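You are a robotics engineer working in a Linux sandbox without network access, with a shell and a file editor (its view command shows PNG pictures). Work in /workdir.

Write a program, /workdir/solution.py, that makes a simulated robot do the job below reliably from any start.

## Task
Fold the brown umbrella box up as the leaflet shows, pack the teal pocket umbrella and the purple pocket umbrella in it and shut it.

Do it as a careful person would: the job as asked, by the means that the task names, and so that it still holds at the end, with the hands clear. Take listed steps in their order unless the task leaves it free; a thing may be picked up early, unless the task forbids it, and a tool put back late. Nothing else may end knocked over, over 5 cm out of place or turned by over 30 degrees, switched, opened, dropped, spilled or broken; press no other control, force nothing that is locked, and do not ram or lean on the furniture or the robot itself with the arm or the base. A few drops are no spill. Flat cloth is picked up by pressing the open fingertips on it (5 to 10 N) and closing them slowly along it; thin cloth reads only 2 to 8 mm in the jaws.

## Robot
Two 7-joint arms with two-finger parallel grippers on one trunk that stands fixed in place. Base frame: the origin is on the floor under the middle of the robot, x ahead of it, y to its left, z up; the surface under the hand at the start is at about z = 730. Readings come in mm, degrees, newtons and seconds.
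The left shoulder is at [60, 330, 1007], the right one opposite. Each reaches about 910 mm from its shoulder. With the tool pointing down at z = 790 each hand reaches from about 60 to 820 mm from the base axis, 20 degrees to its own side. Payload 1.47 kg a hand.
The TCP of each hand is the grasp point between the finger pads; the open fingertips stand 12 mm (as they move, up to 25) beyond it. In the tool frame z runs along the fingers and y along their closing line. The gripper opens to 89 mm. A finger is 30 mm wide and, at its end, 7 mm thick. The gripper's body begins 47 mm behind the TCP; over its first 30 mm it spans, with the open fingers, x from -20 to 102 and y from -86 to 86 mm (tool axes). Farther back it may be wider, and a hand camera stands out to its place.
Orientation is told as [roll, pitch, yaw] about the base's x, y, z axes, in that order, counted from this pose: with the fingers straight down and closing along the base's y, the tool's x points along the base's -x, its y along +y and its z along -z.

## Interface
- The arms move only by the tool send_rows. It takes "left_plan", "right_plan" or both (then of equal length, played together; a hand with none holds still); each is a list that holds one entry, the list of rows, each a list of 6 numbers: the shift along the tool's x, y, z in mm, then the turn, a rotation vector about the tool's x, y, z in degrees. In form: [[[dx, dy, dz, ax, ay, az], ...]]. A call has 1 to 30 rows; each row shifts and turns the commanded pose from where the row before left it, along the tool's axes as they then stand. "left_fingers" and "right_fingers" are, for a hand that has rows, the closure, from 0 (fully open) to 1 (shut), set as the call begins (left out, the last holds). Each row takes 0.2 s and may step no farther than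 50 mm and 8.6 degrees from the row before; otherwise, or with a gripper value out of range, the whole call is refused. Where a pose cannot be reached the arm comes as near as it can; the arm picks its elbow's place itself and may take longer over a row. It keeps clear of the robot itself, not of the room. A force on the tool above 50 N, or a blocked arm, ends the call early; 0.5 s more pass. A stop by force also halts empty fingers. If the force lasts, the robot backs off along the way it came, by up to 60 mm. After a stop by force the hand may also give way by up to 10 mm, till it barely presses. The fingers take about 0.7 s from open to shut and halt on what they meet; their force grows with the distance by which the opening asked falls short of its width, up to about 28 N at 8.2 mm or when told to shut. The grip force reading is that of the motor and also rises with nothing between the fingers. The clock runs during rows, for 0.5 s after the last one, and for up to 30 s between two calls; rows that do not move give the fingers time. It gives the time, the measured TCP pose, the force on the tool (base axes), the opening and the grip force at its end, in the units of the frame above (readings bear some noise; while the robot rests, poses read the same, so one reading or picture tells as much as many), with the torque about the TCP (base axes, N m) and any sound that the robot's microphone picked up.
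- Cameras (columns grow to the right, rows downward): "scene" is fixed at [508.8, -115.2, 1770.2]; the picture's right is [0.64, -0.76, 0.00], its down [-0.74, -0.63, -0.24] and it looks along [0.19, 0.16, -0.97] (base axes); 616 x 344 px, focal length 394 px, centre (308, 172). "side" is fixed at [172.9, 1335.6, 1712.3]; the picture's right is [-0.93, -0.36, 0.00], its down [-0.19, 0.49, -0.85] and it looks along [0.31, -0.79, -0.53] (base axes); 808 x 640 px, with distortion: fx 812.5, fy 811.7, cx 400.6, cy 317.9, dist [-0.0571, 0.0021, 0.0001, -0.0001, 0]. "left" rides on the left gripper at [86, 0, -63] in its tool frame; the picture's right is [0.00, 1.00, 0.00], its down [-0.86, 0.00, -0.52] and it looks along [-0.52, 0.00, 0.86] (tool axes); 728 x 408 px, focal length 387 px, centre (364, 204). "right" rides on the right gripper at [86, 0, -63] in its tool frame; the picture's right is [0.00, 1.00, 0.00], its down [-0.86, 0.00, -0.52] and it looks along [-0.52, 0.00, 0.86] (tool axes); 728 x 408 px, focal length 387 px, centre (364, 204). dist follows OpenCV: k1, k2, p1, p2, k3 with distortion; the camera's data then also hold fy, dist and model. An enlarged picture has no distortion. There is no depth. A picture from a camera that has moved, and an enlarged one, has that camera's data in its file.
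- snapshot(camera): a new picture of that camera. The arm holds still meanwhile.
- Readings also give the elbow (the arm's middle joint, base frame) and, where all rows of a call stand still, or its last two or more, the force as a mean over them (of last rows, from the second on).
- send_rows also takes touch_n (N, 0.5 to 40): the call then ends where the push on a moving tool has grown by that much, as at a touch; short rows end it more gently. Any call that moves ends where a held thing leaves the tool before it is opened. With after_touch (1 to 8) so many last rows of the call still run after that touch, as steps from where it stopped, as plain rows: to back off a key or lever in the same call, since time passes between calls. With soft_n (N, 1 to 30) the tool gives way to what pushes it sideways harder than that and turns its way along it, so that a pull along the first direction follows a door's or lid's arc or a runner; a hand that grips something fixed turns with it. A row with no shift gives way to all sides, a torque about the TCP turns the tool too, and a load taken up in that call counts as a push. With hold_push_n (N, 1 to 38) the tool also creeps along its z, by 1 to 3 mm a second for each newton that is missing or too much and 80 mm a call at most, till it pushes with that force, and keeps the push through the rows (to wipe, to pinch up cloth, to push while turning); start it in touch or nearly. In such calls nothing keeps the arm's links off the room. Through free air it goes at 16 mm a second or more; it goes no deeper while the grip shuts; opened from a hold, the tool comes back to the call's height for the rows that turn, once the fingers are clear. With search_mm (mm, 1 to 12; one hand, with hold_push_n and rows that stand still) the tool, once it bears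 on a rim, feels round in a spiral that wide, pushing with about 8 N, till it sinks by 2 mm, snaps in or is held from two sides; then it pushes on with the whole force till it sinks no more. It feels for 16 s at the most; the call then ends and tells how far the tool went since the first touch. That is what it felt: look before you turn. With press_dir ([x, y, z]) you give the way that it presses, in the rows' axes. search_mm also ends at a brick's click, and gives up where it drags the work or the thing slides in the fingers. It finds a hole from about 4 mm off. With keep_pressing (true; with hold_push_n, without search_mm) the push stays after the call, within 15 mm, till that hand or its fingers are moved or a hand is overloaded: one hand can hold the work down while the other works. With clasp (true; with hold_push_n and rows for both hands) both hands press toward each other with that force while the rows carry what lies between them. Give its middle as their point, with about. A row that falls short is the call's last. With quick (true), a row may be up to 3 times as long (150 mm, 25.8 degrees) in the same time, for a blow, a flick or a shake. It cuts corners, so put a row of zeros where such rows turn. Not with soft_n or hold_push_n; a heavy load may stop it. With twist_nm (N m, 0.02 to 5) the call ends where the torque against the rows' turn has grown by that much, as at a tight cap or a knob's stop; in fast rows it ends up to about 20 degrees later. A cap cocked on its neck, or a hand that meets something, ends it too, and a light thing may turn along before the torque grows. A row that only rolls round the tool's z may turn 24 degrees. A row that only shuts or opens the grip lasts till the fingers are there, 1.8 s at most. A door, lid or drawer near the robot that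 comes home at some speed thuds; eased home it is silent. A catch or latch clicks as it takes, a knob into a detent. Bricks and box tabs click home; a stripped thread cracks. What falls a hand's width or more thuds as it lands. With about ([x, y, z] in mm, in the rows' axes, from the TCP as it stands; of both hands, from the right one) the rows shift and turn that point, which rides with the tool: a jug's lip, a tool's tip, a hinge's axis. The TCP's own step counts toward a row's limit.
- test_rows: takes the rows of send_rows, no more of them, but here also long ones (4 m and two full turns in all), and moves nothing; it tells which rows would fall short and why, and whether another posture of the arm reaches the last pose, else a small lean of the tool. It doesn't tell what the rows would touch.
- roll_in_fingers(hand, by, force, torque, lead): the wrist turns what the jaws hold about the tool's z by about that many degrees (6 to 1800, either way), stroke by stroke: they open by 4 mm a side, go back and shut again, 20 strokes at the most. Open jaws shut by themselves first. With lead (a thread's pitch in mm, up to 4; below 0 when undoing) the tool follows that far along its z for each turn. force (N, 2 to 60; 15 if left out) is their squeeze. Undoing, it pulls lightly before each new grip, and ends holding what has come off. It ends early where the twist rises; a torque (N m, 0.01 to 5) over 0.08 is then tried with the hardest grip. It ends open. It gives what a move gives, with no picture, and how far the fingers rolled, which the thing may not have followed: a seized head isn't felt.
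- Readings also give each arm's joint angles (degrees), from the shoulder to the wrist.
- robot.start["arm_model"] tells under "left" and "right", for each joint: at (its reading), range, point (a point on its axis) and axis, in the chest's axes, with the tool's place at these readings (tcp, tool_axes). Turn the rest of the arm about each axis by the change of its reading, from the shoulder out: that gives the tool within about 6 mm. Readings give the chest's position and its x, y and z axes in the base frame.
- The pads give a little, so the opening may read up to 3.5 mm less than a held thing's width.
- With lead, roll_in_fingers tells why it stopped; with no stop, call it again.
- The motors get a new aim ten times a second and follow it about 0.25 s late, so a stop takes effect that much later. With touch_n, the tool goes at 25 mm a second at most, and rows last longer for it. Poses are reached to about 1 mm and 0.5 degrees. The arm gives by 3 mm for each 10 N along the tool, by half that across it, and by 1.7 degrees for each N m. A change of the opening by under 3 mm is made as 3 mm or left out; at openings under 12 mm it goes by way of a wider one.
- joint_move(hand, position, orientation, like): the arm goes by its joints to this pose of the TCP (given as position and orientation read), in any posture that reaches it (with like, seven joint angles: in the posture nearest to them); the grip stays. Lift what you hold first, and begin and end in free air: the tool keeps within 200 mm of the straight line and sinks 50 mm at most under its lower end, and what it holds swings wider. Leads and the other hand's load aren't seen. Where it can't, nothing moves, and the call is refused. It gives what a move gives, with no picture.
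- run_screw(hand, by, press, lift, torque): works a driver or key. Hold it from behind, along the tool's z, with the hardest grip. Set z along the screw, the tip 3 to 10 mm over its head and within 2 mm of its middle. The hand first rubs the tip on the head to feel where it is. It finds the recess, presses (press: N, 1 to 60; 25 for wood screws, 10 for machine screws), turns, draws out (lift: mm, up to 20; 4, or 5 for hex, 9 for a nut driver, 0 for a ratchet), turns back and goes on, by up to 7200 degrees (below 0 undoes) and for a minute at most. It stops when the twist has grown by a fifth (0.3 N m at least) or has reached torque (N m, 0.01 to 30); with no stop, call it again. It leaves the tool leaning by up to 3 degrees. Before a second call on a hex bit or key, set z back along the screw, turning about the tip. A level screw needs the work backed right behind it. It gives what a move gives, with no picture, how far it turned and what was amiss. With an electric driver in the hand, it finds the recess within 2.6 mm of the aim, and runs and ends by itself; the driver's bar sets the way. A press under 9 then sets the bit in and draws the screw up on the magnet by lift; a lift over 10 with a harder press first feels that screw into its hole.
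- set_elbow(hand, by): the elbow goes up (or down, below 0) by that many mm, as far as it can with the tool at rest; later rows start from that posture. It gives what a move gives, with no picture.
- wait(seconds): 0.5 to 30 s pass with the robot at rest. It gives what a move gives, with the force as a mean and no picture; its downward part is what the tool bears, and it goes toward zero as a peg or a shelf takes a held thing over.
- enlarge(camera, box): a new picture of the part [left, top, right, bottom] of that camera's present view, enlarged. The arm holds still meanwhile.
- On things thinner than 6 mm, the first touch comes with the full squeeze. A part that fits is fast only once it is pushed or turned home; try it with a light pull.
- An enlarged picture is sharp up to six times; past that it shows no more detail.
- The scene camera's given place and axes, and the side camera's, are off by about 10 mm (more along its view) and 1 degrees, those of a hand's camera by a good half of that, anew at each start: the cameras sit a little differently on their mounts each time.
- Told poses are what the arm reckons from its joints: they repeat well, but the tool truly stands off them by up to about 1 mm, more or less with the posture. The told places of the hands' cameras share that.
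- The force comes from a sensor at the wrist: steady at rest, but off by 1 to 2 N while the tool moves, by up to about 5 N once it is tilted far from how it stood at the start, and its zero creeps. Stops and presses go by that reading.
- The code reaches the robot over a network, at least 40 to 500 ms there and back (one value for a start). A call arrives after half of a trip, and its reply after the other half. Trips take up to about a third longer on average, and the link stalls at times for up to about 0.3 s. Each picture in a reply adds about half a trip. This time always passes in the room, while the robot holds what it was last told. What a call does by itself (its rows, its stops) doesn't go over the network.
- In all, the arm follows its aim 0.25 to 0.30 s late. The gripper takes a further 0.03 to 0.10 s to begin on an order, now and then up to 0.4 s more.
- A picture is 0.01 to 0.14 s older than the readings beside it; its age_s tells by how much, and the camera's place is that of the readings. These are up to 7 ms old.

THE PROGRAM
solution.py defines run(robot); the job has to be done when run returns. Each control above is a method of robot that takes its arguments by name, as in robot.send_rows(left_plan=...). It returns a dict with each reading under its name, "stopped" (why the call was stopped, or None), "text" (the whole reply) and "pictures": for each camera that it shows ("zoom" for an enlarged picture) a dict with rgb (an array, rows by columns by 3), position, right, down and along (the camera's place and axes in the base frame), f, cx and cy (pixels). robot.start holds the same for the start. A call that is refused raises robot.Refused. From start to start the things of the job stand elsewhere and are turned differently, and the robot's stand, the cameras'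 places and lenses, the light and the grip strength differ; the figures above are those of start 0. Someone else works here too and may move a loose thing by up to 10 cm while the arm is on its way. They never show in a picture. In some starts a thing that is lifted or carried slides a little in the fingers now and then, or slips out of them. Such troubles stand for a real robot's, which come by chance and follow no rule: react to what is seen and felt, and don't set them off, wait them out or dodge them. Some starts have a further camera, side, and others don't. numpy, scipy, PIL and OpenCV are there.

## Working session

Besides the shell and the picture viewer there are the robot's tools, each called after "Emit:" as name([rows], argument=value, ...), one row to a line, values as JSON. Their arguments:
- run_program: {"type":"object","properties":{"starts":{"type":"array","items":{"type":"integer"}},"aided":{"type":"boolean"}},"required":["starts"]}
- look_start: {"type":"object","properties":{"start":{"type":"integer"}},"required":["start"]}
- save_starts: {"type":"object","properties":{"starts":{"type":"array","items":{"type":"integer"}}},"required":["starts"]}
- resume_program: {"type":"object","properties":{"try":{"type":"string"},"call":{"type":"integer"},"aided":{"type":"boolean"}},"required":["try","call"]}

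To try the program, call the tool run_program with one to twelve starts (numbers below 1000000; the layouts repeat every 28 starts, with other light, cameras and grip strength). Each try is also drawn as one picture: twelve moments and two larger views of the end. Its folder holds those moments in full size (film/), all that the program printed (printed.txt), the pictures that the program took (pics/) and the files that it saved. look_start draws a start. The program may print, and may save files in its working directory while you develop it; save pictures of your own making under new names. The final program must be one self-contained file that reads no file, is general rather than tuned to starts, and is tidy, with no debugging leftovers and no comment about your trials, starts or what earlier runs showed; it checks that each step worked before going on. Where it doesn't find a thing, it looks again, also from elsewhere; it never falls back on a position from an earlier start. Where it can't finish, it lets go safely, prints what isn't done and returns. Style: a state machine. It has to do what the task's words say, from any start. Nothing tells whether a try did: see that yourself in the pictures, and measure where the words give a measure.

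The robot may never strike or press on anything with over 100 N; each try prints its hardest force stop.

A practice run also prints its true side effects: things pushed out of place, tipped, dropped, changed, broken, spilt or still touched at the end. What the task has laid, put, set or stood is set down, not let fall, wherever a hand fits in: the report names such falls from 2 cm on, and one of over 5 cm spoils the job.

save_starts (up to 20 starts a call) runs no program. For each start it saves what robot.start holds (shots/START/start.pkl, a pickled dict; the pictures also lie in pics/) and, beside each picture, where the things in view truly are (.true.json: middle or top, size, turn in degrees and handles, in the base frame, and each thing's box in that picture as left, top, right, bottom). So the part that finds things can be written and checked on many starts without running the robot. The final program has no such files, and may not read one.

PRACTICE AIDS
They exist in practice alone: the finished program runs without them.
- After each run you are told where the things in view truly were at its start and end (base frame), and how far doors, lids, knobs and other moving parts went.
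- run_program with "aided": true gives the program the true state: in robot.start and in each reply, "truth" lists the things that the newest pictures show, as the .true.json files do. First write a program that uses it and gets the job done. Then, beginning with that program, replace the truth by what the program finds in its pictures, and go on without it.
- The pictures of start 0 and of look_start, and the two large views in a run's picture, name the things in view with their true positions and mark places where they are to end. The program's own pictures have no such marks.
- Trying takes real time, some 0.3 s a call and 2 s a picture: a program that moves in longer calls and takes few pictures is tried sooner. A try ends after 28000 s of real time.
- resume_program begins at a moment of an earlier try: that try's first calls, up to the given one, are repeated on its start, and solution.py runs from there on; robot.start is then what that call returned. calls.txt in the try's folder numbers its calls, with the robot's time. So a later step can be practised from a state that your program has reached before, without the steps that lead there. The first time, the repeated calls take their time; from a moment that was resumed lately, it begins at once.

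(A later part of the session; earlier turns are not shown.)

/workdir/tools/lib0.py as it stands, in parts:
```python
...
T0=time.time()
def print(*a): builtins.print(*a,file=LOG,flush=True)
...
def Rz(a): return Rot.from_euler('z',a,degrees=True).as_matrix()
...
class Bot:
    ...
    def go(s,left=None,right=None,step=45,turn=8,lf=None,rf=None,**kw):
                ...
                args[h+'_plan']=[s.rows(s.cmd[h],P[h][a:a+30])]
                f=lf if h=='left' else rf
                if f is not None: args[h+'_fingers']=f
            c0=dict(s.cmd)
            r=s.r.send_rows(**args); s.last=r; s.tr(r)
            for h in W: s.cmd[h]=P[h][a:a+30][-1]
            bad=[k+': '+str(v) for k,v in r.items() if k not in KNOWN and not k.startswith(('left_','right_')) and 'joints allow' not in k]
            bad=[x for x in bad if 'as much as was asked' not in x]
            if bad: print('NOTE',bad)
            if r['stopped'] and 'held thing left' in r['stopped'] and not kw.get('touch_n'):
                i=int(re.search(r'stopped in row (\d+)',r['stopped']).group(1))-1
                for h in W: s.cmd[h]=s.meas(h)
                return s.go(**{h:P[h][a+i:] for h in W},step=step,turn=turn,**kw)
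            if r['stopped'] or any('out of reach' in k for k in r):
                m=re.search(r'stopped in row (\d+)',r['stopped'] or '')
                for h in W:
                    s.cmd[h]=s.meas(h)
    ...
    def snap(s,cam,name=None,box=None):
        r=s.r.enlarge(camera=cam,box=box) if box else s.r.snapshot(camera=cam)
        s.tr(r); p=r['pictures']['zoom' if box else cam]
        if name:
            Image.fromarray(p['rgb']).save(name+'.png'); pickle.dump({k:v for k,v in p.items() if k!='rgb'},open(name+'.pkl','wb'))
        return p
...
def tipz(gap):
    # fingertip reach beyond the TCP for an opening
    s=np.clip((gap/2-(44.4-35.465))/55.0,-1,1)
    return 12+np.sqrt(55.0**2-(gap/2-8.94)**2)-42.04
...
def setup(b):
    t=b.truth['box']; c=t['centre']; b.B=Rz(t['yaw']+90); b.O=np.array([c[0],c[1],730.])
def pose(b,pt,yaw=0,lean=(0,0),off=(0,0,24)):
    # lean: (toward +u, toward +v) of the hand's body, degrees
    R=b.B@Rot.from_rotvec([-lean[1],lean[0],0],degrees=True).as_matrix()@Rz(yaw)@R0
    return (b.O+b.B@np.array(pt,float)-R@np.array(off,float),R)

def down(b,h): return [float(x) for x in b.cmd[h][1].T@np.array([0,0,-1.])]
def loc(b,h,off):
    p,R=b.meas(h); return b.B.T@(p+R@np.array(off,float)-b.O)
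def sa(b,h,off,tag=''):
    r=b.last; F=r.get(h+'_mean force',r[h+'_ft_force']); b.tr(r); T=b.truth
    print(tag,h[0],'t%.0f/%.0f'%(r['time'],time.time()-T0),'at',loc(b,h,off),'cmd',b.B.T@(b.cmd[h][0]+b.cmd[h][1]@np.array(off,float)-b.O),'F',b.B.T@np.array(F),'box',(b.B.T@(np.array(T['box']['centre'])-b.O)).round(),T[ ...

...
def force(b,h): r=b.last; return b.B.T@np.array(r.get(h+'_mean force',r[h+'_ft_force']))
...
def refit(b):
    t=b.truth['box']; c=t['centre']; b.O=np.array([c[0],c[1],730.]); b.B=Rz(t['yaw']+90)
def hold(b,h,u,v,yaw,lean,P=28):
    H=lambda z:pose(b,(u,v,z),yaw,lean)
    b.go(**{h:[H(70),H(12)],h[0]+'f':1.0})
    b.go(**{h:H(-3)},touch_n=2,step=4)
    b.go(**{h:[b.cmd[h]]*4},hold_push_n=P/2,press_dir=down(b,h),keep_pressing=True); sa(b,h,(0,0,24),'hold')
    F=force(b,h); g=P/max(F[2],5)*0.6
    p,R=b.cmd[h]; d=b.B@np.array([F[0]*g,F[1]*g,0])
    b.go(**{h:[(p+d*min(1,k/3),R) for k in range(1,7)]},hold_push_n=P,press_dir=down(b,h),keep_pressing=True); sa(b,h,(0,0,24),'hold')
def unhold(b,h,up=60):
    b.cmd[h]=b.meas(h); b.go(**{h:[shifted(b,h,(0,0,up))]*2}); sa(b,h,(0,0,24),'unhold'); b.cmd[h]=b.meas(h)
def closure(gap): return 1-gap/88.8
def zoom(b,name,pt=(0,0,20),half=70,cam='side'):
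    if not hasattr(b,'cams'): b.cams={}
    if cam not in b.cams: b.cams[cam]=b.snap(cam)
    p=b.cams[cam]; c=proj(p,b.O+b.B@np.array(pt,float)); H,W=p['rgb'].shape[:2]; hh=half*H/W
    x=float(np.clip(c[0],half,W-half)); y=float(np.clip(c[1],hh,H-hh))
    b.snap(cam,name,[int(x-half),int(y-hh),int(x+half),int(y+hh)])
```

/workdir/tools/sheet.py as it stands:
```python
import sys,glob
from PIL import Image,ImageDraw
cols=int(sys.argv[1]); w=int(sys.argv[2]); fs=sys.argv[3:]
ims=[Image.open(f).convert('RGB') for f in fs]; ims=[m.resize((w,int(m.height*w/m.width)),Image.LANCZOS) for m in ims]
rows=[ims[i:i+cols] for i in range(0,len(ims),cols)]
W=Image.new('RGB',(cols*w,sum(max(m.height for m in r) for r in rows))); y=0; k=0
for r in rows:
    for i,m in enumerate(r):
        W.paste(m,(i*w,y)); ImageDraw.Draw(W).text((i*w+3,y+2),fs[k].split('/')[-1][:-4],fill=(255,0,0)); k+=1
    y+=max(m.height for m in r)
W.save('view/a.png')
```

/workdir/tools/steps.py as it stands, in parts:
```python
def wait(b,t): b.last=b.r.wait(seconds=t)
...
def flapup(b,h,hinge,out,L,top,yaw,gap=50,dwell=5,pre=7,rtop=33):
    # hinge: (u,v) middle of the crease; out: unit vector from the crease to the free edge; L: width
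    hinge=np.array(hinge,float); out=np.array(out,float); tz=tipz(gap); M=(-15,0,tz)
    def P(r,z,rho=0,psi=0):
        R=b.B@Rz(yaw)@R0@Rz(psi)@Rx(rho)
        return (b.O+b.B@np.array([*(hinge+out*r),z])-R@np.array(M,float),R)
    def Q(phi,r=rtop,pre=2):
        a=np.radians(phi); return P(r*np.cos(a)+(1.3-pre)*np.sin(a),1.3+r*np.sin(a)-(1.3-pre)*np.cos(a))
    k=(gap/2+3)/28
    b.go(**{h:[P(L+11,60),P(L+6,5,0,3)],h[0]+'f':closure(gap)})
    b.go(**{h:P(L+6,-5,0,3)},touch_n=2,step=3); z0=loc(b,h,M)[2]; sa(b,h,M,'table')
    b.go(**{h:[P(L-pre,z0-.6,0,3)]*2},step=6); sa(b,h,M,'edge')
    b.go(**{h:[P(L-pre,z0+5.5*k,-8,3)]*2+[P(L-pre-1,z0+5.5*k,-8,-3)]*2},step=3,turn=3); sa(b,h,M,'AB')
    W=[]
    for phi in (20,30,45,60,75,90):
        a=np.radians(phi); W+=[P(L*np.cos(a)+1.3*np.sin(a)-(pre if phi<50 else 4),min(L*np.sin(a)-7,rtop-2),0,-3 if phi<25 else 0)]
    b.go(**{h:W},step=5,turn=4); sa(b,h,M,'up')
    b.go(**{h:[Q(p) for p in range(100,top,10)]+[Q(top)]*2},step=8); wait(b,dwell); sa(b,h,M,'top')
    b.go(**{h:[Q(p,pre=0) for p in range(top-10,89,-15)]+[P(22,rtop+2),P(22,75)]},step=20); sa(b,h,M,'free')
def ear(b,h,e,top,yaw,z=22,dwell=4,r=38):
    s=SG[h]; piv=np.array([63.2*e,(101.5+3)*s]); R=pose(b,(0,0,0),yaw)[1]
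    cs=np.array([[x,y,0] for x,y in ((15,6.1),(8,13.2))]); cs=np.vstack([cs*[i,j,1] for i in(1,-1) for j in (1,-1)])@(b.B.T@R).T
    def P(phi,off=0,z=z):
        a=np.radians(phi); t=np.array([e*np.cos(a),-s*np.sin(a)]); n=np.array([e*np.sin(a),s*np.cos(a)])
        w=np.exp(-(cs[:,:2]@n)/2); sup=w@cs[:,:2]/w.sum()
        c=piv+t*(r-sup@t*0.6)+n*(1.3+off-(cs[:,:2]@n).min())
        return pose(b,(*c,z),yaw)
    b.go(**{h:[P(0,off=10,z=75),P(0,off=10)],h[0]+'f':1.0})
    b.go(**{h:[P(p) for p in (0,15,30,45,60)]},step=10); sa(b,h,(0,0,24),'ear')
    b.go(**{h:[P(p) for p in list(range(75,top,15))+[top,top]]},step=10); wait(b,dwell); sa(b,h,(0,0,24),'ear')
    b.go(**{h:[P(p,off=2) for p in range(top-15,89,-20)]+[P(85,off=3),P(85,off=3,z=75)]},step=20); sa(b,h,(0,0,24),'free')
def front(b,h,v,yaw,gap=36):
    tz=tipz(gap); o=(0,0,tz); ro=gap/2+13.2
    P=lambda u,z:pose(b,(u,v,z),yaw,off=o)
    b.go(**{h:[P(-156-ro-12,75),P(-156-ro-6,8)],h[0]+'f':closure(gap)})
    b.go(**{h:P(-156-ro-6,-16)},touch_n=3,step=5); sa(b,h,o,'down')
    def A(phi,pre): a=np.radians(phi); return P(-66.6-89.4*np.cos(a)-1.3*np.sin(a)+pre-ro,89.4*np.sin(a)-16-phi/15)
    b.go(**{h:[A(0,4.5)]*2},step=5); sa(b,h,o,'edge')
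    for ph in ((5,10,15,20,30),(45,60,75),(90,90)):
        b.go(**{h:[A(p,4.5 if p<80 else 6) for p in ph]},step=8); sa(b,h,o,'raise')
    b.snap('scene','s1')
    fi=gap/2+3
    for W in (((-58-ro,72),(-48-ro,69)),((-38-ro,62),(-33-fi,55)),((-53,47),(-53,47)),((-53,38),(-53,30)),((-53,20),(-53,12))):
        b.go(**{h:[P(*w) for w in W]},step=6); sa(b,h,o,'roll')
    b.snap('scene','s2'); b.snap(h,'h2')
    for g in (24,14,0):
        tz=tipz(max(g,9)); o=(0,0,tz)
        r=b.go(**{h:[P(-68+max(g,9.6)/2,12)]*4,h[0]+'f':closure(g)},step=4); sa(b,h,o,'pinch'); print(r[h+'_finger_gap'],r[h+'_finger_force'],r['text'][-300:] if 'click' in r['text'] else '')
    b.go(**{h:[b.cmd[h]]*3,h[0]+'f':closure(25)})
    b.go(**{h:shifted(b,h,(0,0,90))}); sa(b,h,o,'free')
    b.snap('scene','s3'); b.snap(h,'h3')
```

Emit:
resume_program(try="016_start6", call=67, aided=true)

```text
start 6: the program ran to its end; ended at 164 s after 19 calls; force stops 0; side effects: umbrella box is still touched; umbrella box inner is still touched; picture: runs/017_start6/film.png
truly, at the start (base frame, mm): brown umbrella box middle [475.0, 56.0, 731.0], turned -90.0 degrees; teal pocket umbrella middle [526.0, 321.0, 744.0], turned -71.0 degrees; brown umbrella box inside top [476.0, 56.0, 733.0], turned -90.0 degrees; purple pocket umbrella middle [518.0, -217.0, 744.0], turned -91.0 degrees; brown umbrella box right side middle [474.0, -67.0, 731.0], turned to 0.0 degrees (shut 90.0, open 0.0); brown umbrella box right front ear middle [384.0, -66.0, 731.0], turned to -0.0 degrees (shut 90.0, open 0.0); brown umbrella box left front ear middle [385.0, 180.0, 731.0], turned to -0.0 degrees (shut 90.0, open 0.0); brown umbrella box right back ear middle [561.0, -67.0, 731.0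], turned to 0.0 degrees (shut 90.0, open 0.0); brown umbrella box left side middle [475.0, 180.0, 731.0], turned to 0.0 degrees (shut 90.0, open 0.0); brown umbrella box front wall middle [386.0, 57.0, 731.0], turned to -0.0 degrees (shut 90.0, open 0.0); brown umbrella box left back ear middle [563.0, 179.0, 731.0], turned to 0.0 degrees (shut 90.0, open 0.0); brown umbrella box wall top middle [361.0, 57.0, 731.0], turned to -0.0 degrees (shut 90.0, open 0.0); brown umbrella box inner wall middle [337.0, 57.0, 731.0], turned to 0.0 degrees (shut 90.0, open 0.0); brown umbrella box right lid wing middle [648.0, -58.0, 731.0], turned to 0.0 degrees (shut 90.0, open 0.0); brown umbrella box back wall middle [563.0, 56.0, 731.0], turned to -0.0 degrees (shut 90.0, open 0.0); brown umbrella box left lid wing middle [649.0, 168.0, 731.0], turned to 0.0 degrees (shut 90.0, open 0.0)
truly, at the end (base frame, mm): brown umbrella box middle [453.0, 56.0, 731.0], turned -92.0 degrees; teal pocket umbrella middle [526.0, 321.0, 744.0], turned -71.0 degrees; brown umbrella box inside top [455.0, 56.0, 733.0], turned -92.0 degrees; purple pocket umbrella middle [518.0, -217.0, 744.0], turned -91.0 degrees; brown umbrella box inner wall middle [399.0, 59.0, 800.0], turned to 8.8 degrees (shut 90.0, open 0.0); brown umbrella box wall top middle [391.0, 59.0, 778.0], turned to 9.5 degrees (shut 90.0, open 0.0); brown umbrella box right back ear middle [513.0, -30.0, 759.0], turned to 90.7 degrees (shut 90.0, open 0.0); brown umbrella box front wall middle [388.0, 59.0, 753.0], turned to 94.4 degrees (shut 90.0, open 0.0); brown umbrella box right side middle [449.0, -51.0, 752.0], turned to 73.2 degrees (shut 90.0, open 0.0); brown umbrella box left front ear middle [400.0, 141.0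, 759.0], turned to 105.7 degrees (shut 90.0, open 0.0); brown umbrella box back wall middle [541.0, 53.0, 731.0], turned to 0.2 degrees (shut 90.0, open 0.0); brown umbrella box right front ear middle [393.0, -24.0, 760.0], turned to 104.7 degrees (shut 90.0, open 0.0); brown umbrella box left side middle [457.0, 164.0, 752.0], turned to 74.1 degrees (shut 90.0, open 0.0); brown umbrella box left back ear middle [520.0, 138.0, 759.0], turned to 89.5 degrees (shut 90.0, open 0.0); brown umbrella box lid middle [624.0, 50.0, 732.0], turned to -0.1 degrees (shut 90.0, open 0.0); brown umbrella box right lid wing middle [622.0, -63.0, 732.0], turned to 0.0 degrees (shut 90.0, open 0.0)
truly, parts that move: brown umbrella box right side turns from 90 (shut) to 0 (open) degrees: 0 at the start, 0 to 138 on the way, 73.2 at the end; brown umbrella box right front ear turns from 90 (shut) to 0 (open) degrees: -0 at the start, -7.6 to 149.1 on the way, 104.7 at the end; brown umbrella box left front ear turns from 90 (shut) to 0 (open) degrees: -0 at the start, -4 to 147.4 on the way, 105.7 at the end; brown umbrella box right back ear turns from 90 (shut) to 0 (open) degrees: 0 at the start, -7.6 to 157 on the way, 90.7 at the end; brown umbrella box left side turns from 90 (shut) to 0 (open) degrees: 0 at the start, 0 to 136.3 on the way, 74.1 at the end; brown umbrella box front wall turns from 90 (shut) to 0 (open) degrees: -0 at the start, -0 to 94.8 on the way, 94.4 at the end; brown umbrella box left back ear turns from 90 (shut) to 0 (open) degrees: 0 at the start, -4 to 154.8 on the way, 89.5 at the end; brown umbrella box wall top turns from 90 (shut) to 0 (open) degrees: -0 at the start, -0.1 to 10.7 on the way, 9.5 at the end
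```

```bash
cd /workdir; d=runs/$(ls runs|tail -1); cat $d/log.txt; python3 tools/sheet.py 4 450 $d/l?.png $d/z?.png
```

```text
k0 l t150/286 at [-156.2   21.8   45.6] cmd [-157.4   22.    44.2] F [-4.   0.7  1.3] box [0. 0. 1.] -92.0 0 fw=35 iw=9 lbe=90 lfe=85 ls=76 rbe=91 rfe=86 rs=73 wt=11
35.9 [-0.02, 0.01, 0.01]
k1 l t152/289 at [-138.    21.9   59.5] cmd [-139.1   22.    57.4] F [-3.7  1.4  2.2] box [1. 0. 1.] -92.0 0 fw=49 iw=9 lbe=90 lfe=85 ls=76 rbe=91 rfe=86 rs=73 wt=11
36.3 [0.02, 0.0, 0.05]
k2 l t153/291 at [-115.9   21.7   68.5] cmd [-117.7   22.    65.4] F [-3.2  0.9  3.5] box [1. 0. 1.] -92.0 0 fw=64 iw=9 lbe=90 lfe=85 ls=76 rbe=91 rfe=86 rs=73 wt=10
36.7 [0.01, -0.11, 0.04]
k3 l t156/300 at [-90.6  21.7  69.2] cmd [-93.1  22.   67.4] F [-2.2  0.6 -0.7] box [1. 0. 1.] -92.0 0 fw=91 iw=6 lbe=90 lfe=91 ls=76 rbe=91 rfe=92 rs=73 wt=7
35.5 [-0.02, 0.05, 0.02]
k4 l t157/303 at [-78.6  21.4  69.9] cmd [-79.2  22.   69. ] F [-2.9  0.2 -0.7] box [1. 0. 1.] -92.0 0 fw=95 iw=6 lbe=90 lfe=111 ls=75 rbe=91 rfe=107 rs=73 wt=8
35.9 [0.03, 0.04, 0.02]
k5 l t159/311 at [-67.8  21.6  65.5] cmd [-69.2  22.   62. ] F [-4.9  1.7  4. ] box [1. 0. 1.] -92.0 0 fw=94 iw=8 lbe=90 lfe=108 ls=75 rbe=91 rfe=106 rs=73 wt=9
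37.1 [0.01, -0.09, 0.07]
k6 l t161/316 at [-63.2  21.7  61.3] cmd [-62.  22.  59.] F [-8.7  1.1  3.8] box [1. 0. 1.] -92.0 0 fw=94 iw=9 lbe=90 lfe=107 ls=74 rbe=91 rfe=105 rs=73 wt=9
37.1 [-0.03, -0.08, 0.07]
k7 l t163/323 at [-53.1  21.1  58.3] cmd [-54.  22.  55.] F [-6.   0.2  3.9] box [ 2. -1.  1.] -92.0 0 fw=94 iw=9 lbe=90 lfe=106 ls=74 rbe=91 rfe=105 rs=73 wt=10
38.6 [-0.04, -0.09, -0.02]
```

View /workdir/view/a.png

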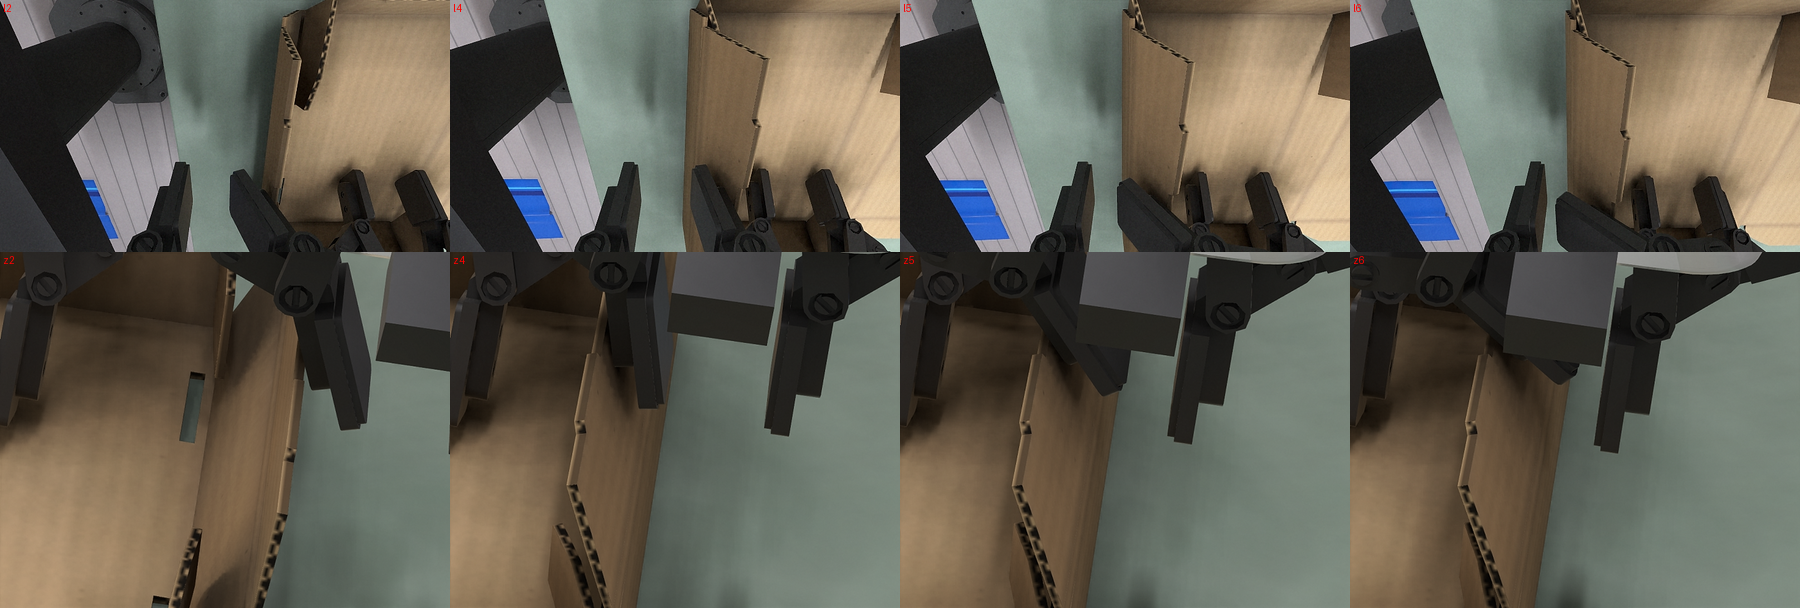

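```bash
cd /workdir
cat > exp.py <<'E'
def run(robot):
    b=Bot(robot); b.snap('scene'); b.snap('left'); setup(b); h='left'; v=22; yaw=270
    o=(0,0,24); ro=13.2
    P=lambda u,z:pose(b,(u,v,z),yaw,off=o)
    b.go(left=[P(-156-ro-12,75),P(-156-ro-6,8),P(-156-ro-6,-16)],lf=1.0)
    def A(phi,pre): a=np.radians(phi); return P(-66.6-89.4*np.cos(a)-1.3*np.sin(a)+pre-ro,89.4*np.sin(a)-16)
    b.go(left=[A(0,3.5)]*2,step=5); sa(b,h,o,'edge')
    for ph in ((5,10,15,20,30),(45,60,75),(90,90)):
        b.go(left=[A(p,3.5) for p in ph],step=8); sa(b,h,o,'raise')
    for i,w in enumerate([(-67,73),(-55,70),(-40,69),(-33,58),(-30,46),(-26,36)]):
        r=b.go(left=[P(*w)]*2,step=6); sa(b,h,o,'k%d'%i)
        if i in (1,3,5): b.snap('left','l%d'%i); zoom(b,'z%d'%i,(-60,60,40),50)
        if np.linalg.norm(force(b,h))>25: break
    wait(b,5); sa(b,h,o,'held')
    b.go(left=[P(-30,50),P(-40,70),P(-60,95)],step=15); sa(b,h,o,'free'); b.snap('left','l9'); zoom(b,'z9',(-60,60,40),50)
E
cat tools/lib0.py tools/steps.py exp.py > solution.py
```

```text
(no output)
```

Emit:
resume_program(try="016_start6", call=63, aided=true)

```text
start 6: the program ran to its end; ended at 165 s after 18 calls; force stops 1, the hardest at 67 N; side effects: umbrella box is still touched; umbrella box inner is still touched; picture: runs/018_start6/film.png
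truly, at the start (base frame, mm): brown umbrella box middle [475.0, 56.0, 731.0], turned -90.0 degrees; teal pocket umbrella middle [526.0, 321.0, 744.0], turned -71.0 degrees; brown umbrella box inside top [476.0, 56.0, 733.0], turned -90.0 degrees; purple pocket umbrella middle [518.0, -217.0, 744.0], turned -91.0 degrees; brown umbrella box right side middle [474.0, -67.0, 731.0], turned to 0.0 degrees (shut 90.0, open 0.0); brown umbrella box right front ear middle [384.0, -66.0, 731.0], turned to -0.0 degrees (shut 90.0, open 0.0); brown umbrella box left front ear middle [385.0, 180.0, 731.0], turned to -0.0 degrees (shut 90.0, open 0.0); brown umbrella box right back ear middle [561.0, -67.0, 731.0], turned to 0.0 degrees (shut 90.0, open 0.0); brown umbrella box left side middle [475.0, 180.0, 731.0], turned to 0.0 degrees (shut 90.0, open 0.0); brown umbrella box front wall middle [386.0, 57.0, 731.0], turned to -0.0 degrees (shut 90.0, open 0.0); brown umbrella box left back ear middle [563.0, 179.0, 731.0], turned to 0.0 degrees (shut 90.0, open 0.0); brown umbrella box wall top middle [361.0, 57.0, 731.0], turned to -0.0 degrees (shut 90.0, open 0.0); brown umbrella box inner wall middle [337.0, 57.0, 731.0], turned to 0.0 degrees (shut 90.0, open 0.0); brown umbrella box right lid wing middle [648.0, -58.0, 731.0], turned to 0.0 degrees (shut 90.0, open 0.0); brown umbrella box back wall middle [563.0, 56.0, 731.0], turned to -0.0 degrees (shut 90.0, open 0.0); brown umbrella box left lid wing middle [649.0, 168.0, 731.0], turned to 0.0 degrees (shut 90.0, open 0.0)
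truly, at the end (base frame, mm): brown umbrella box middle [475.0, 50.0, 731.0], turned -99.0 degrees; teal pocket umbrella middle [526.0, 321.0, 744.0], turned -71.0 degrees; brown umbrella box inside top [476.0, 49.0, 733.0], turned -99.0 degrees; purple pocket umbrella middle [518.0, -217.0, 744.0], turned -91.0 degrees; brown umbrella box inner wall middle [420.0, 59.0, 801.0], turned to 5.3 degrees (shut 90.0, open 0.0); brown umbrella box wall top middle [413.0, 60.0, 778.0], turned to 6.6 degrees (shut 90.0, open 0.0); brown umbrella box right back ear middle [523.0, -45.0, 759.0], turned to 90.5 degrees (shut 90.0, open 0.0); brown umbrella box front wall middle [411.0, 60.0, 753.0], turned to 95.0 degrees (shut 90.0, open 0.0); brown umbrella box right side middle [457.0, -57.0, 752.0], turned to 71.7 degrees (shut 90.0, open 0.0); brown umbrella box back wall middle [562.0, 35.0, 731.0], turned to 0.0 degrees (shut 90.0, open 0.0); brown umbrella box right front ear middle [406.0, -24.0, 760.0], turned to 105.7 degrees (shut 90.0, open 0.0); brown umbrella box left front ear middle [433.0, 141.0, 760.0], turned to 106.1 degrees (shut 90.0, open 0.0); brown umbrella box left back ear middle [551.0, 123.0, 759.0], turned to 89.4 degrees (shut 90.0, open 0.0); brown umbrella box left side middle [492.0, 156.0, 752.0], turned to 72.2 degrees (shut 90.0, open 0.0); brown umbrella box lid middle [644.0, 22.0, 732.0], turned to -0.0 degrees (shut 90.0, open 0.0); brown umbrella box right lid wing middle [628.0, -90.0, 732.0], turned to 0.0 degrees (shut 90.0, open 0.0)
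truly, parts that move: brown umbrella box right side turns from 90 (shut) to 0 (open) degrees: 0 at the start, 0 to 138 on the way, 71.7 at the end; brown umbrella box right front ear turns from 90 (shut) to 0 (open) degrees: -0 at the start, -7.6 to 149.1 on the way, 105.7 at the end; brown umbrella box left front ear turns from 90 (shut) to 0 (open) degrees: -0 at the start, -4 to 147.4 on the way, 106.1 at the end; brown umbrella box right back ear turns from 90 (shut) to 0 (open) degrees: 0 at the start, -7.6 to 157 on the way, 90.5 at the end; brown umbrella box left side turns from 90 (shut) to 0 (open) degrees: 0 at the start, 0 to 136.3 on the way, 72.2 at the end; brown umbrella box front wall turns from 90 (shut) to 0 (open) degrees: -0 at the start, -0 to 95.6 on the way, 95 at the end; brown umbrella box left back ear turns from 90 (shut) to 0 (open) degrees: 0 at the start, -4 to 154.8 on the way, 89.4 at the end; brown umbrella box wall top turns from 90 (shut) to 0 (open) degrees: -0 at the start, -0 to 10.9 on the way, 6.6 at the end
```

```bash
cd /workdir; d=runs/$(ls runs|tail -1); cat $d/log.txt; python3 tools/sheet.py 4 450 $d/l?.png $d/z?.png
```

```text
edge l t145/282 at [-170.1   22.6  -16.1] cmd [-165.7   22.   -16. ] F [-8.6 -0.8  3.4] box [0. 0. 1.] -92.0 0 lbe=90 lfe=85 ls=76 rbe=91 rfe=86 rs=73
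raise l t147/287 at [-157.8   22.6   27.4] cmd [-154.4   22.    28.7] F [-6.6  1.4  0.7] box [1. 0. 1.] -92.0 0 fw=19 iw=10 lbe=90 lfe=85 ls=76 rbe=90 rfe=86 rs=73 wt=11
raise l t149/293 at [-101.1   22.4   70.3] cmd [-100.7   22.    70.4] F [-1.7 -0.7 -0.8] box [1. 0. 1.] -92.0 0 fw=68 iw=8 lbe=90 lfe=85 ls=76 rbe=90 rfe=86 rs=73 wt=8
raise l t151/296 at [-77.8  22.1  73.2] cmd [-77.6  22.   73.4] F [-2.  -0.8  0.3] box [1. 0. 1.] -92.0 0 fw=86 iw=6 lbe=90 lfe=88 ls=76 rbe=90 rfe=88 rs=73 wt=7
k0 l t152/298 at [-67.7  22.3  72.7] cmd [-67.  22.  73.] F [-2.4  0.3 -0.1] box [1. 0. 1.] -92.0 0 fw=93 iw=6 lbe=90 lfe=102 ls=76 rbe=90 rfe=100 rs=73 wt=7
k1 l t153/301 at [-60.7  22.4  71.8] cmd [-55.  22.  70.] F [-14.2   2.9   8.7] box [ 3. -1.  1.] -93.0 0 fw=96 iw=7 lbe=90 lfe=115 ls=75 rbe=90 rfe=110 rs=73 wt=9
NOTE ['stopped in row 4 (right hand): the held thing left the tool; the commanded pose is now the measured one']
k2 l t157/313 at [-47.4  22.3  71.3] cmd [-40.  22.  69.] F [-23.3   6.1  15.5] box [14. -4.  1.] -96.0 0 fw=95 iw=9 lbe=90 lfe=108 ls=73 rbe=90 rfe=106 rs=72 wt=10
held l t163/322 at [-45.6  22.5  71. ] cmd [-40.  22.  69.] F [-21.9   5.6  14.8] box [15. -4.  1.] -97.0 0 fw=95 iw=9 lbe=90 lfe=107 ls=72 rbe=90 rfe=106 rs=72 wt=10
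NOTE ['stops so far: 1, the hardest at 67 N', 'stopped in row 3 (left hand): the force on the tool passed its limit at 67 N (the readings are from after the stop); the commanded pose is now the measured one']
free l t164/325 at [-40.9  21.4  71.1] cmd [-40.9  21.4  71.1] F [-1.4  0.6  1.5] box [23. -6.  1.] -99.0 0 fw=95 iw=5 lbe=89 lfe=106 ls=72 rbe=90 rfe=106 rs=72 wt=7
```

View /workdir/view/a.png

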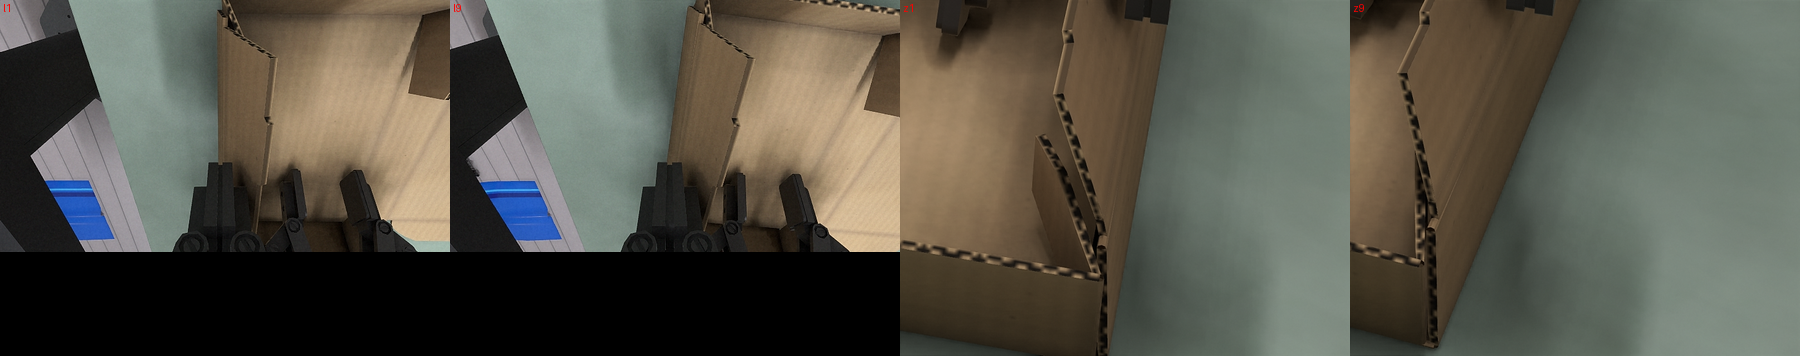

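```bash
cd /workdir; cat > exp.py <<'E'
def run(robot):
    b=Bot(robot); b.snap('scene'); b.snap('left'); setup(b); h='left'; v=25; yaw=270
    hold(b,'right',44,-25,-270,(0,-25),gap=0)
    o=(0,0,24); ro=13.2
    P=lambda u,z:pose(b,(u,v,z),yaw,(0,10),off=o)
    b.go(left=[P(-156-ro-12,75),P(-156-ro-6,8),P(-156-ro-6,-16)],lf=1.0)
    def A(phi,pre): a=np.radians(phi); return P(-66.6-89.4*np.cos(a)-1.3*np.sin(a)+pre-ro,89.4*np.sin(a)-16)
    b.go(left=[A(0,2.5)]*2,step=5); sa(b,h,o,'edge')
    b.go(left=[A(p,2.5) for p in (5,10,15,20,30,45,60,75,90)],step=8); sa(b,h,o,'raise')
    for i,w in enumerate([(-55,72),(-40,71),(-33,60),(-30,48),(-26,38)]):
        r=b.go(left=[P(*w)]*2,step=6); sa(b,h,o,'k%d'%i)
        if i in (1,2,4): b.snap('left','l%d'%i); zoom(b,'z%d'%i,(-60,60,40),50)
        if np.linalg.norm(force(b,h))>20: return
    wait(b,5); sa(b,h,o,'held')
    b.go(left=[P(-30,50),P(-40,70),P(-60,95)],step=15); sa(b,h,o,'free'); b.snap('left','l9'); zoom(b,'z9',(-60,60,40),50)
E
cat tools/lib0.py tools/steps.py exp.py > solution.py; sed -n 55,62p runs/016_start6/calls.txt
```

```text
55 132.3 s send_rows
56 132.4 s snapshot
57 133.8 s send_rows
58 135.0 s send_rows
59 135.8 s send_rows
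60 137.1 s send_rows
61 138.3 s send_rows
62 139.8 s send_rows
```

Emit:
resume_program(try="016_start6", call=59, aided=true)

```text
start 6: the program ran to its end; ended at 158 s after 18 calls; force stops 0; side effects: umbrella box is still touched; umbrella box inner is still touched; picture: runs/019_start6/film.png
truly, at the start (base frame, mm): brown umbrella box middle [475.0, 56.0, 731.0], turned -90.0 degrees; teal pocket umbrella middle [526.0, 321.0, 744.0], turned -71.0 degrees; brown umbrella box inside top [476.0, 56.0, 733.0], turned -90.0 degrees; purple pocket umbrella middle [518.0, -217.0, 744.0], turned -91.0 degrees; brown umbrella box right side middle [474.0, -67.0, 731.0], turned to 0.0 degrees (shut 90.0, open 0.0); brown umbrella box right front ear middle [384.0, -66.0, 731.0], turned to -0.0 degrees (shut 90.0, open 0.0); brown umbrella box left front ear middle [385.0, 180.0, 731.0], turned to -0.0 degrees (shut 90.0, open 0.0); brown umbrella box right back ear middle [561.0, -67.0, 731.0], turned to 0.0 degrees (shut 90.0, open 0.0); brown umbrella box left side middle [475.0, 180.0, 731.0], turned to 0.0 degrees (shut 90.0, open 0.0); brown umbrella box front wall middle [386.0, 57.0, 731.0], turned to -0.0 degrees (shut 90.0, open 0.0); brown umbrella box left back ear middle [563.0, 179.0, 731.0], turned to 0.0 degrees (shut 90.0, open 0.0); brown umbrella box wall top middle [361.0, 57.0, 731.0], turned to -0.0 degrees (shut 90.0, open 0.0); brown umbrella box inner wall middle [337.0, 57.0, 731.0], turned to 0.0 degrees (shut 90.0, open 0.0); brown umbrella box right lid wing middle [648.0, -58.0, 731.0], turned to 0.0 degrees (shut 90.0, open 0.0); brown umbrella box back wall middle [563.0, 56.0, 731.0], turned to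 -0.0 degrees (shut 90.0, open 0.0); brown umbrella box left lid wing middle [649.0, 168.0, 731.0], turned to 0.0 degrees (shut 90.0, open 0.0)
truly, at the end (base frame, mm): brown umbrella box middle [453.0, 58.0, 731.0], turned -92.0 degrees; teal pocket umbrella middle [526.0, 321.0, 744.0], turned -71.0 degrees; brown umbrella box inside top [455.0, 58.0, 733.0], turned -92.0 degrees; purple pocket umbrella middle [518.0, -217.0, 744.0], turned -91.0 degrees; brown umbrella box inner wall middle [425.0, 59.0, 786.0], turned to 10.3 degrees (shut 90.0, open 0.0); brown umbrella box wall top middle [403.0, 60.0, 774.0], turned to 35.5 degrees (shut 90.0, open 0.0); brown umbrella box right back ear middle [513.0, -34.0, 761.0], turned to 90.7 degrees (shut 90.0, open 0.0); brown umbrella box back wall middle [542.0, 55.0, 731.0], turned to 0.3 degrees (shut 90.0, open 0.0); brown umbrella box front wall middle [394.0, 60.0, 752.0], turned to 108.3 degrees (shut 90.0, open 0.0); brown umbrella box right side middle [449.0, -53.0, 751.0], turned to 63.2 degrees (shut 90.0, open 0.0); brown umbrella box left front ear middle [416.0, 157.0, 757.0], turned to 146.1 degrees (shut 90.0, open 0.0); brown umbrella box right front ear middle [409.0, -39.0, 757.0], turned to 147.3 degrees (shut 90.0, open 0.0); brown umbrella box left side middle [458.0, 169.0, 751.0], turned to 62.7 degrees (shut 90.0, open 0.0); brown umbrella box left back ear middle [520.0, 145.0, 762.0], turned to 89.5 degrees (shut 90.0, open 0.0); brown umbrella box lid middle [624.0, 52.0, 732.0], turned to -0.1 degrees (shut 90.0, open 0.0); brown umbrella box right lid wing middle [623.0, -61.0, 732.0], turned to 0.0 degrees (shut 90.0, open 0.0)
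truly, parts that move: brown umbrella box right side turns from 90 (shut) to 0 (open) degrees: 0 at the start, 0 to 138 on the way, 63.2 at the end; brown umbrella box right front ear turns from 90 (shut) to 0 (open) degrees: -0 at the start, -7.6 to 149.2 on the way, 147.3 at the end; brown umbrella box left front ear turns from 90 (shut) to 0 (open) degrees: -0 at the start, -4 to 147.4 on the way, 146.1 at the end; brown umbrella box right back ear turns from 90 (shut) to 0 (open) degrees: 0 at the start, -7.6 to 157 on the way, 90.7 at the end; brown umbrella box left side turns from 90 (shut) to 0 (open) degrees: 0 at the start, 0 to 136.3 on the way, 62.7 at the end; brown umbrella box front wall turns from 90 (shut) to 0 (open) degrees: -0 at the start, -0 to 108.3 on the way, 108.3 at the end; brown umbrella box left back ear turns from 90 (shut) to 0 (open) degrees: 0 at the start, -4 to 154.8 on the way, 89.5 at the end; brown umbrella box wall top turns from 90 (shut) to 0 (open) degrees: -0 at the start, -0 to 35.5 on the way, 35.5 at the end
```

```bash
cd /workdir; d=runs/$(ls runs|tail -1); cat $d/log.txt; python3 tools/sheet.py 4 450 $d/l?.png $d/z?.png
```

```text
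hold r t141/270 at [ 45.5 -23.9   9.7] cmd [ 44.  -25.   10.1] F [-3.6 -2.5 12.1] box [2. 1. 1.] -92.0 0 lbe=90 lfe=85 ls=76 rbe=91 rfe=86 rs=74
hold r t142/274 at [ 45.5 -23.9   9.6] cmd [ 38.9 -28.5  10.1] F [-2.6 -1.6 27.2] box [2. 1. 1.] -92.0 0 lbe=90 lfe=85 ls=76 rbe=91 rfe=86 rs=74
edge l t145/281 at [-170.4   25.4  -16.3] cmd [-166.7   25.   -16. ] F [-6.5 -0.   1. ] box [-0.  1.  1.] -92.0 0 lbe=90 lfe=85 ls=76 rbe=91 rfe=86 rs=74
raise l t150/290 at [-79.5  25.5  73.6] cmd [-78.6  25.   73.4] F [-1.8  0.3 -0.1] box [1. 1. 1.] -92.0 0 fw=85 iw=6 lbe=90 lfe=88 ls=76 rbe=91 rfe=88 rs=74 wt=7
k0 l t151/294 at [-57.1  25.5  71.7] cmd [-55.  25.  72.] F [-3.8  0.3 -0.4] box [1. 1. 1.] -92.0 0 fw=97 iw=10 lbe=90 lfe=125 ls=74 rbe=91 rfe=121 rs=73 wt=12
k1 l t153/297 at [-42.3  25.3  71.4] cmd [-40.  25.  71.] F [-4.7 -0.4  0.5] box [1. 1. 1.] -92.0 0 fw=104 iw=12 lbe=90 lfe=144 ls=69 rbe=91 rfe=149 rs=71 wt=15
k2 l t155/306 at [-32.4  25.3  63.6] cmd [-33.  25.  60.] F [-2.5  0.8  5.1] box [1. 1. 1.] -92.0 0 fw=107 iw=12 lbe=90 lfe=147 ls=66 rbe=91 rfe=149 rs=66 wt=28
k3 l t158/314 at [-28.8  25.3  59.4] cmd [-30.  25.  48.] F [-9.   4.2 21.1] box [1. 1. 1.] -92.0 0 fw=108 iw=10 lbe=90 lfe=146 ls=63 rbe=91 rfe=147 rs=63 wt=36
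```

View /workdir/view/a.png

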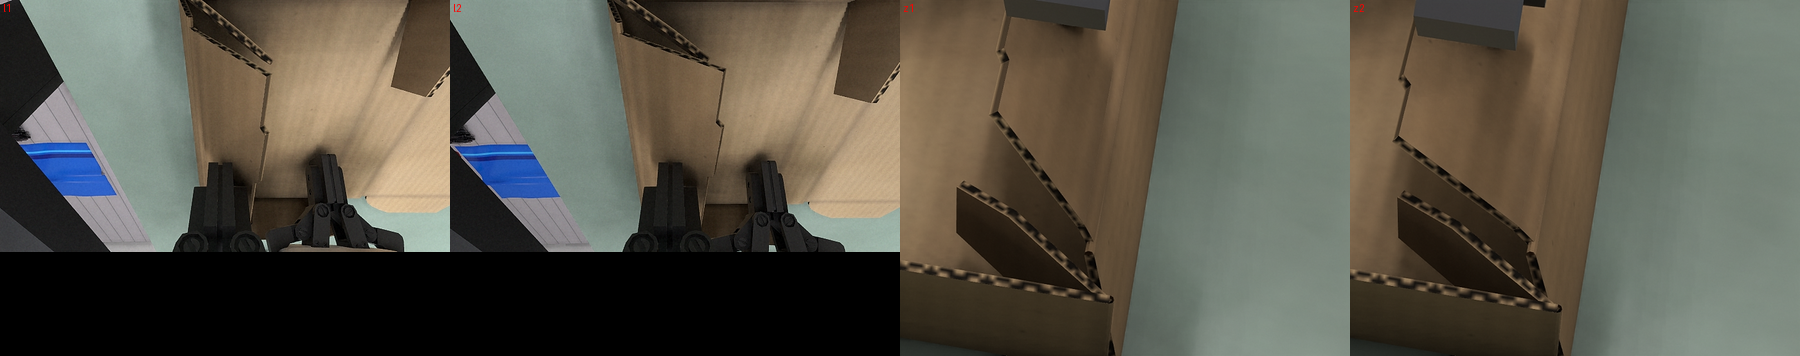

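```bash
cd /workdir; python3 - <<'E'
s=open('tools/steps.py').read()
s=s.replace("""    b.go(**{h:[Q(p) for p in range(100,top,10)]+[Q(top)]*2},step=8); wait(b,dwell); sa(b,h,M,'top')
""","""    b.go(**{h:[Q(p) for p in range(100,top,10)]+[Q(top)]*2},step=8)
    more=2
    for it in range(5):
        at=loc(b,h,M); x=(at[:2]-hinge)@out; z=at[2]-1.3; rr=np.hypot(x,z); now=np.degrees(np.arctan2(z,x)+np.arcsin(1.3/rr)); sa(b,h,M,'at%.0f'%now)
        if now>top-1.5: break
        more+=np.radians(top-now)*rr*1.2
        b.go(**{h:[Q(top,pre=more)]*2},step=5)
    wait(b,dwell); sa(b,h,M,'top')
""")
s=s[:s.index('def front(')]
s+='''def drag(b,h,to,u=0,v=0,yaw=-270,gap=70,P=7):
    o=(0,0,tipz(gap)); H=lambda z:pose(b,(u,v,z),yaw,off=o)
    b.go(**{h:[H(75),H(10)],h[0]+'f':closure(gap)})
    b.go(**{h:H(-3)},touch_n=2,step=4)
    W=[b.cmd[h]]*4; p,R=b.cmd[h]; a0=np.degrees(np.arctan2(b.B[1,0],b.B[0,0])); n=20
    for k in range(1,n+1):
        Q=Rz((to[2]-a0)*k/n); c=b.O+(np.array([to[0],to[1],730.])-b.O)*k/n
        W.append((c+Q@(p-b.O),Q@R))
    b.go(**{h:W+[W[-1]]*2},hold_push_n=P,press_dir=down(b,h)); sa(b,h,o,'drag'); unhold(b,h,50); refit(b); print('to',to,'now',b.O,b.truth['box']['yaw']+90)
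def front(b,h,v,yaw,lean):
    o=(0,0,24); ro=13.2
    P=lambda u,z:pose(b,(u,v,z),yaw,lean,off=o)
    b.go(**{h:[P(-156-ro-12,75),P(-156-ro-6,8)]},lf=1.0); b.go(**{h:P(-156-ro-6,-16)},touch_n=3,step=6); sa(b,h,o,'down')
    def A(phi,pre): a=np.radians(phi); return P(-66.6-89.4*np.cos(a)-1.3*np.sin(a)+pre-ro,89.4*np.sin(a)-16)
    b.go(**{h:[A(0,2.5)]*2},step=5); sa(b,h,o,'edge')
    b.go(**{h:[A(p,2.5) for p in (5,10,15,20,30,45,60,75,90)]},step=8); sa(b,h,o,'raise')
    for i,w in enumerate([(-57,73),(-42,72),(-35,61),(-32,49),(-28,39)]):
        r=b.go(**{h:[P(*w)]*2},step=6); sa(b,h,o,'k%d'%i)
        if i in (1,2,4): b.snap(h,'l%d'%i); zoom(b,'z%d'%i,(-60,60,40),50)
        if np.linalg.norm(force(b,h))>20: return
    wait(b,5); sa(b,h,o,'held')
    b.go(**{h:[P(-30,50),P(-40,70),P(-60,95)]},step=15); sa(b,h,o,'free'); b.snap(h,'l9'); zoom(b,'z9',(-60,60,40),50)
'''
s=s.replace("(101.5+3)*s","(101.5+1)*s").replace("rtop=33","rtop=35")
open('tools/steps.py','w').write(s)
s=open('tools/lib0.py').read()
s=s.replace("""            if bad: print('NOTE',bad)""","""            bad=[x for x in bad if 'held thing left' not in x and 'stops so far' not in x]
            if bad: print('NOTE',bad)""")
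s=s.replace("""'t%.0f/%.0f'%(r['time'],time.time()-T0),'at',loc(b,h,off),'cmd',b.B.T@(b.cmd[h][0]+b.cmd[h][1]@np.array(off,float)-b.O),'F',b.B.T@np.array(F),'box',(b.B.T@(np.array(T['box']['centre'])-b.O)).round(),T['box']['yaw'],T['box']['tilt'],' '.join('%s=%.0f'%(''.join(w[0] for w in k.split()[1:])+('id' if k=='box lid' else ''),v['now']) for k,v in sorted(T.items()) if 'now' in v and abs(v['now'])>0.5))""",
"""'t%.0f'%r['time'],'at',fm(loc(b,h,off)),'cmd',fm(b.B.T@(b.cmd[h][0]+b.cmd[h][1]@np.array(off,float)-b.O)),'F',fm(b.B.T@np.array(F)),changes(b))
def fm(a): return ','.join('%.1f'%x for x in a)
def changes(b):
    T=b.truth; N={''.join(w[0] for w in k.split()[1:])+('id' if k=='box lid' else ''):int(round(v['now'])) for k,v in sorted(T.items()) if 'now' in v}
    N['box']='%d,%d,%d/%d/%d'%(*(b.B.T@(np.array(T['box']['centre'])-b.O)).round(),T['box']['yaw']+90,T['box']['tilt'])
    old=getattr(b,'old',{}); b.old=N
    return ' '.join('%s=%s'%(k,v) for k,v in N.items() if old.get(k,0)!=v)""")
open('tools/lib0.py','w').write(s)
E
cat > exp.py <<'E'
def run(robot):
    b=Bot(robot); setup(b); var=b.O[0]>500; top=149 if var else 153
    a0=b.truth['box']['yaw']+90
    b.go(right=[pose(b,(0,-330,250),y-a0) for y in (-90,-180,-270)],left=[pose(b,(0,330,250),y-a0) for y in (90,180,270)],rf=1.0,lf=1.0)
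    b.snap('scene')
    drag(b,'right',(b.O[0]-56,b.O[1],0))
    hold(b,'right',0,-45,-270,(0,-20),gap=0)
    flapup(b,'left',(0,101.5),(0,1),43,top,270,dwell=7)
    hold(b,'left',0,45,270,(0,20),gap=0); unhold(b,'right')
    flapup(b,'right',(0,-101.5),(0,-1),43,top,-270,dwell=7)
    ear(b,'right',-1,135,-270); ear(b,'right',1,160,-270)
    hold(b,'right',0,-45,-270,(0,-20),gap=0); unhold(b,'left')
    ear(b,'left',1,160,270); ear(b,'left',-1,135,270)
    b.snap('left','h0')
    b.go(left=pose(b,(-150,60,90),270)); unhold(b,'right')
    hold(b,'right',47,-25,-270,(0,-25),gap=0)
    front(b,'left',25,270,(0,10))
E
cat tools/lib0.py tools/steps.py exp.py > solution.py
```

```text
(no output)
```

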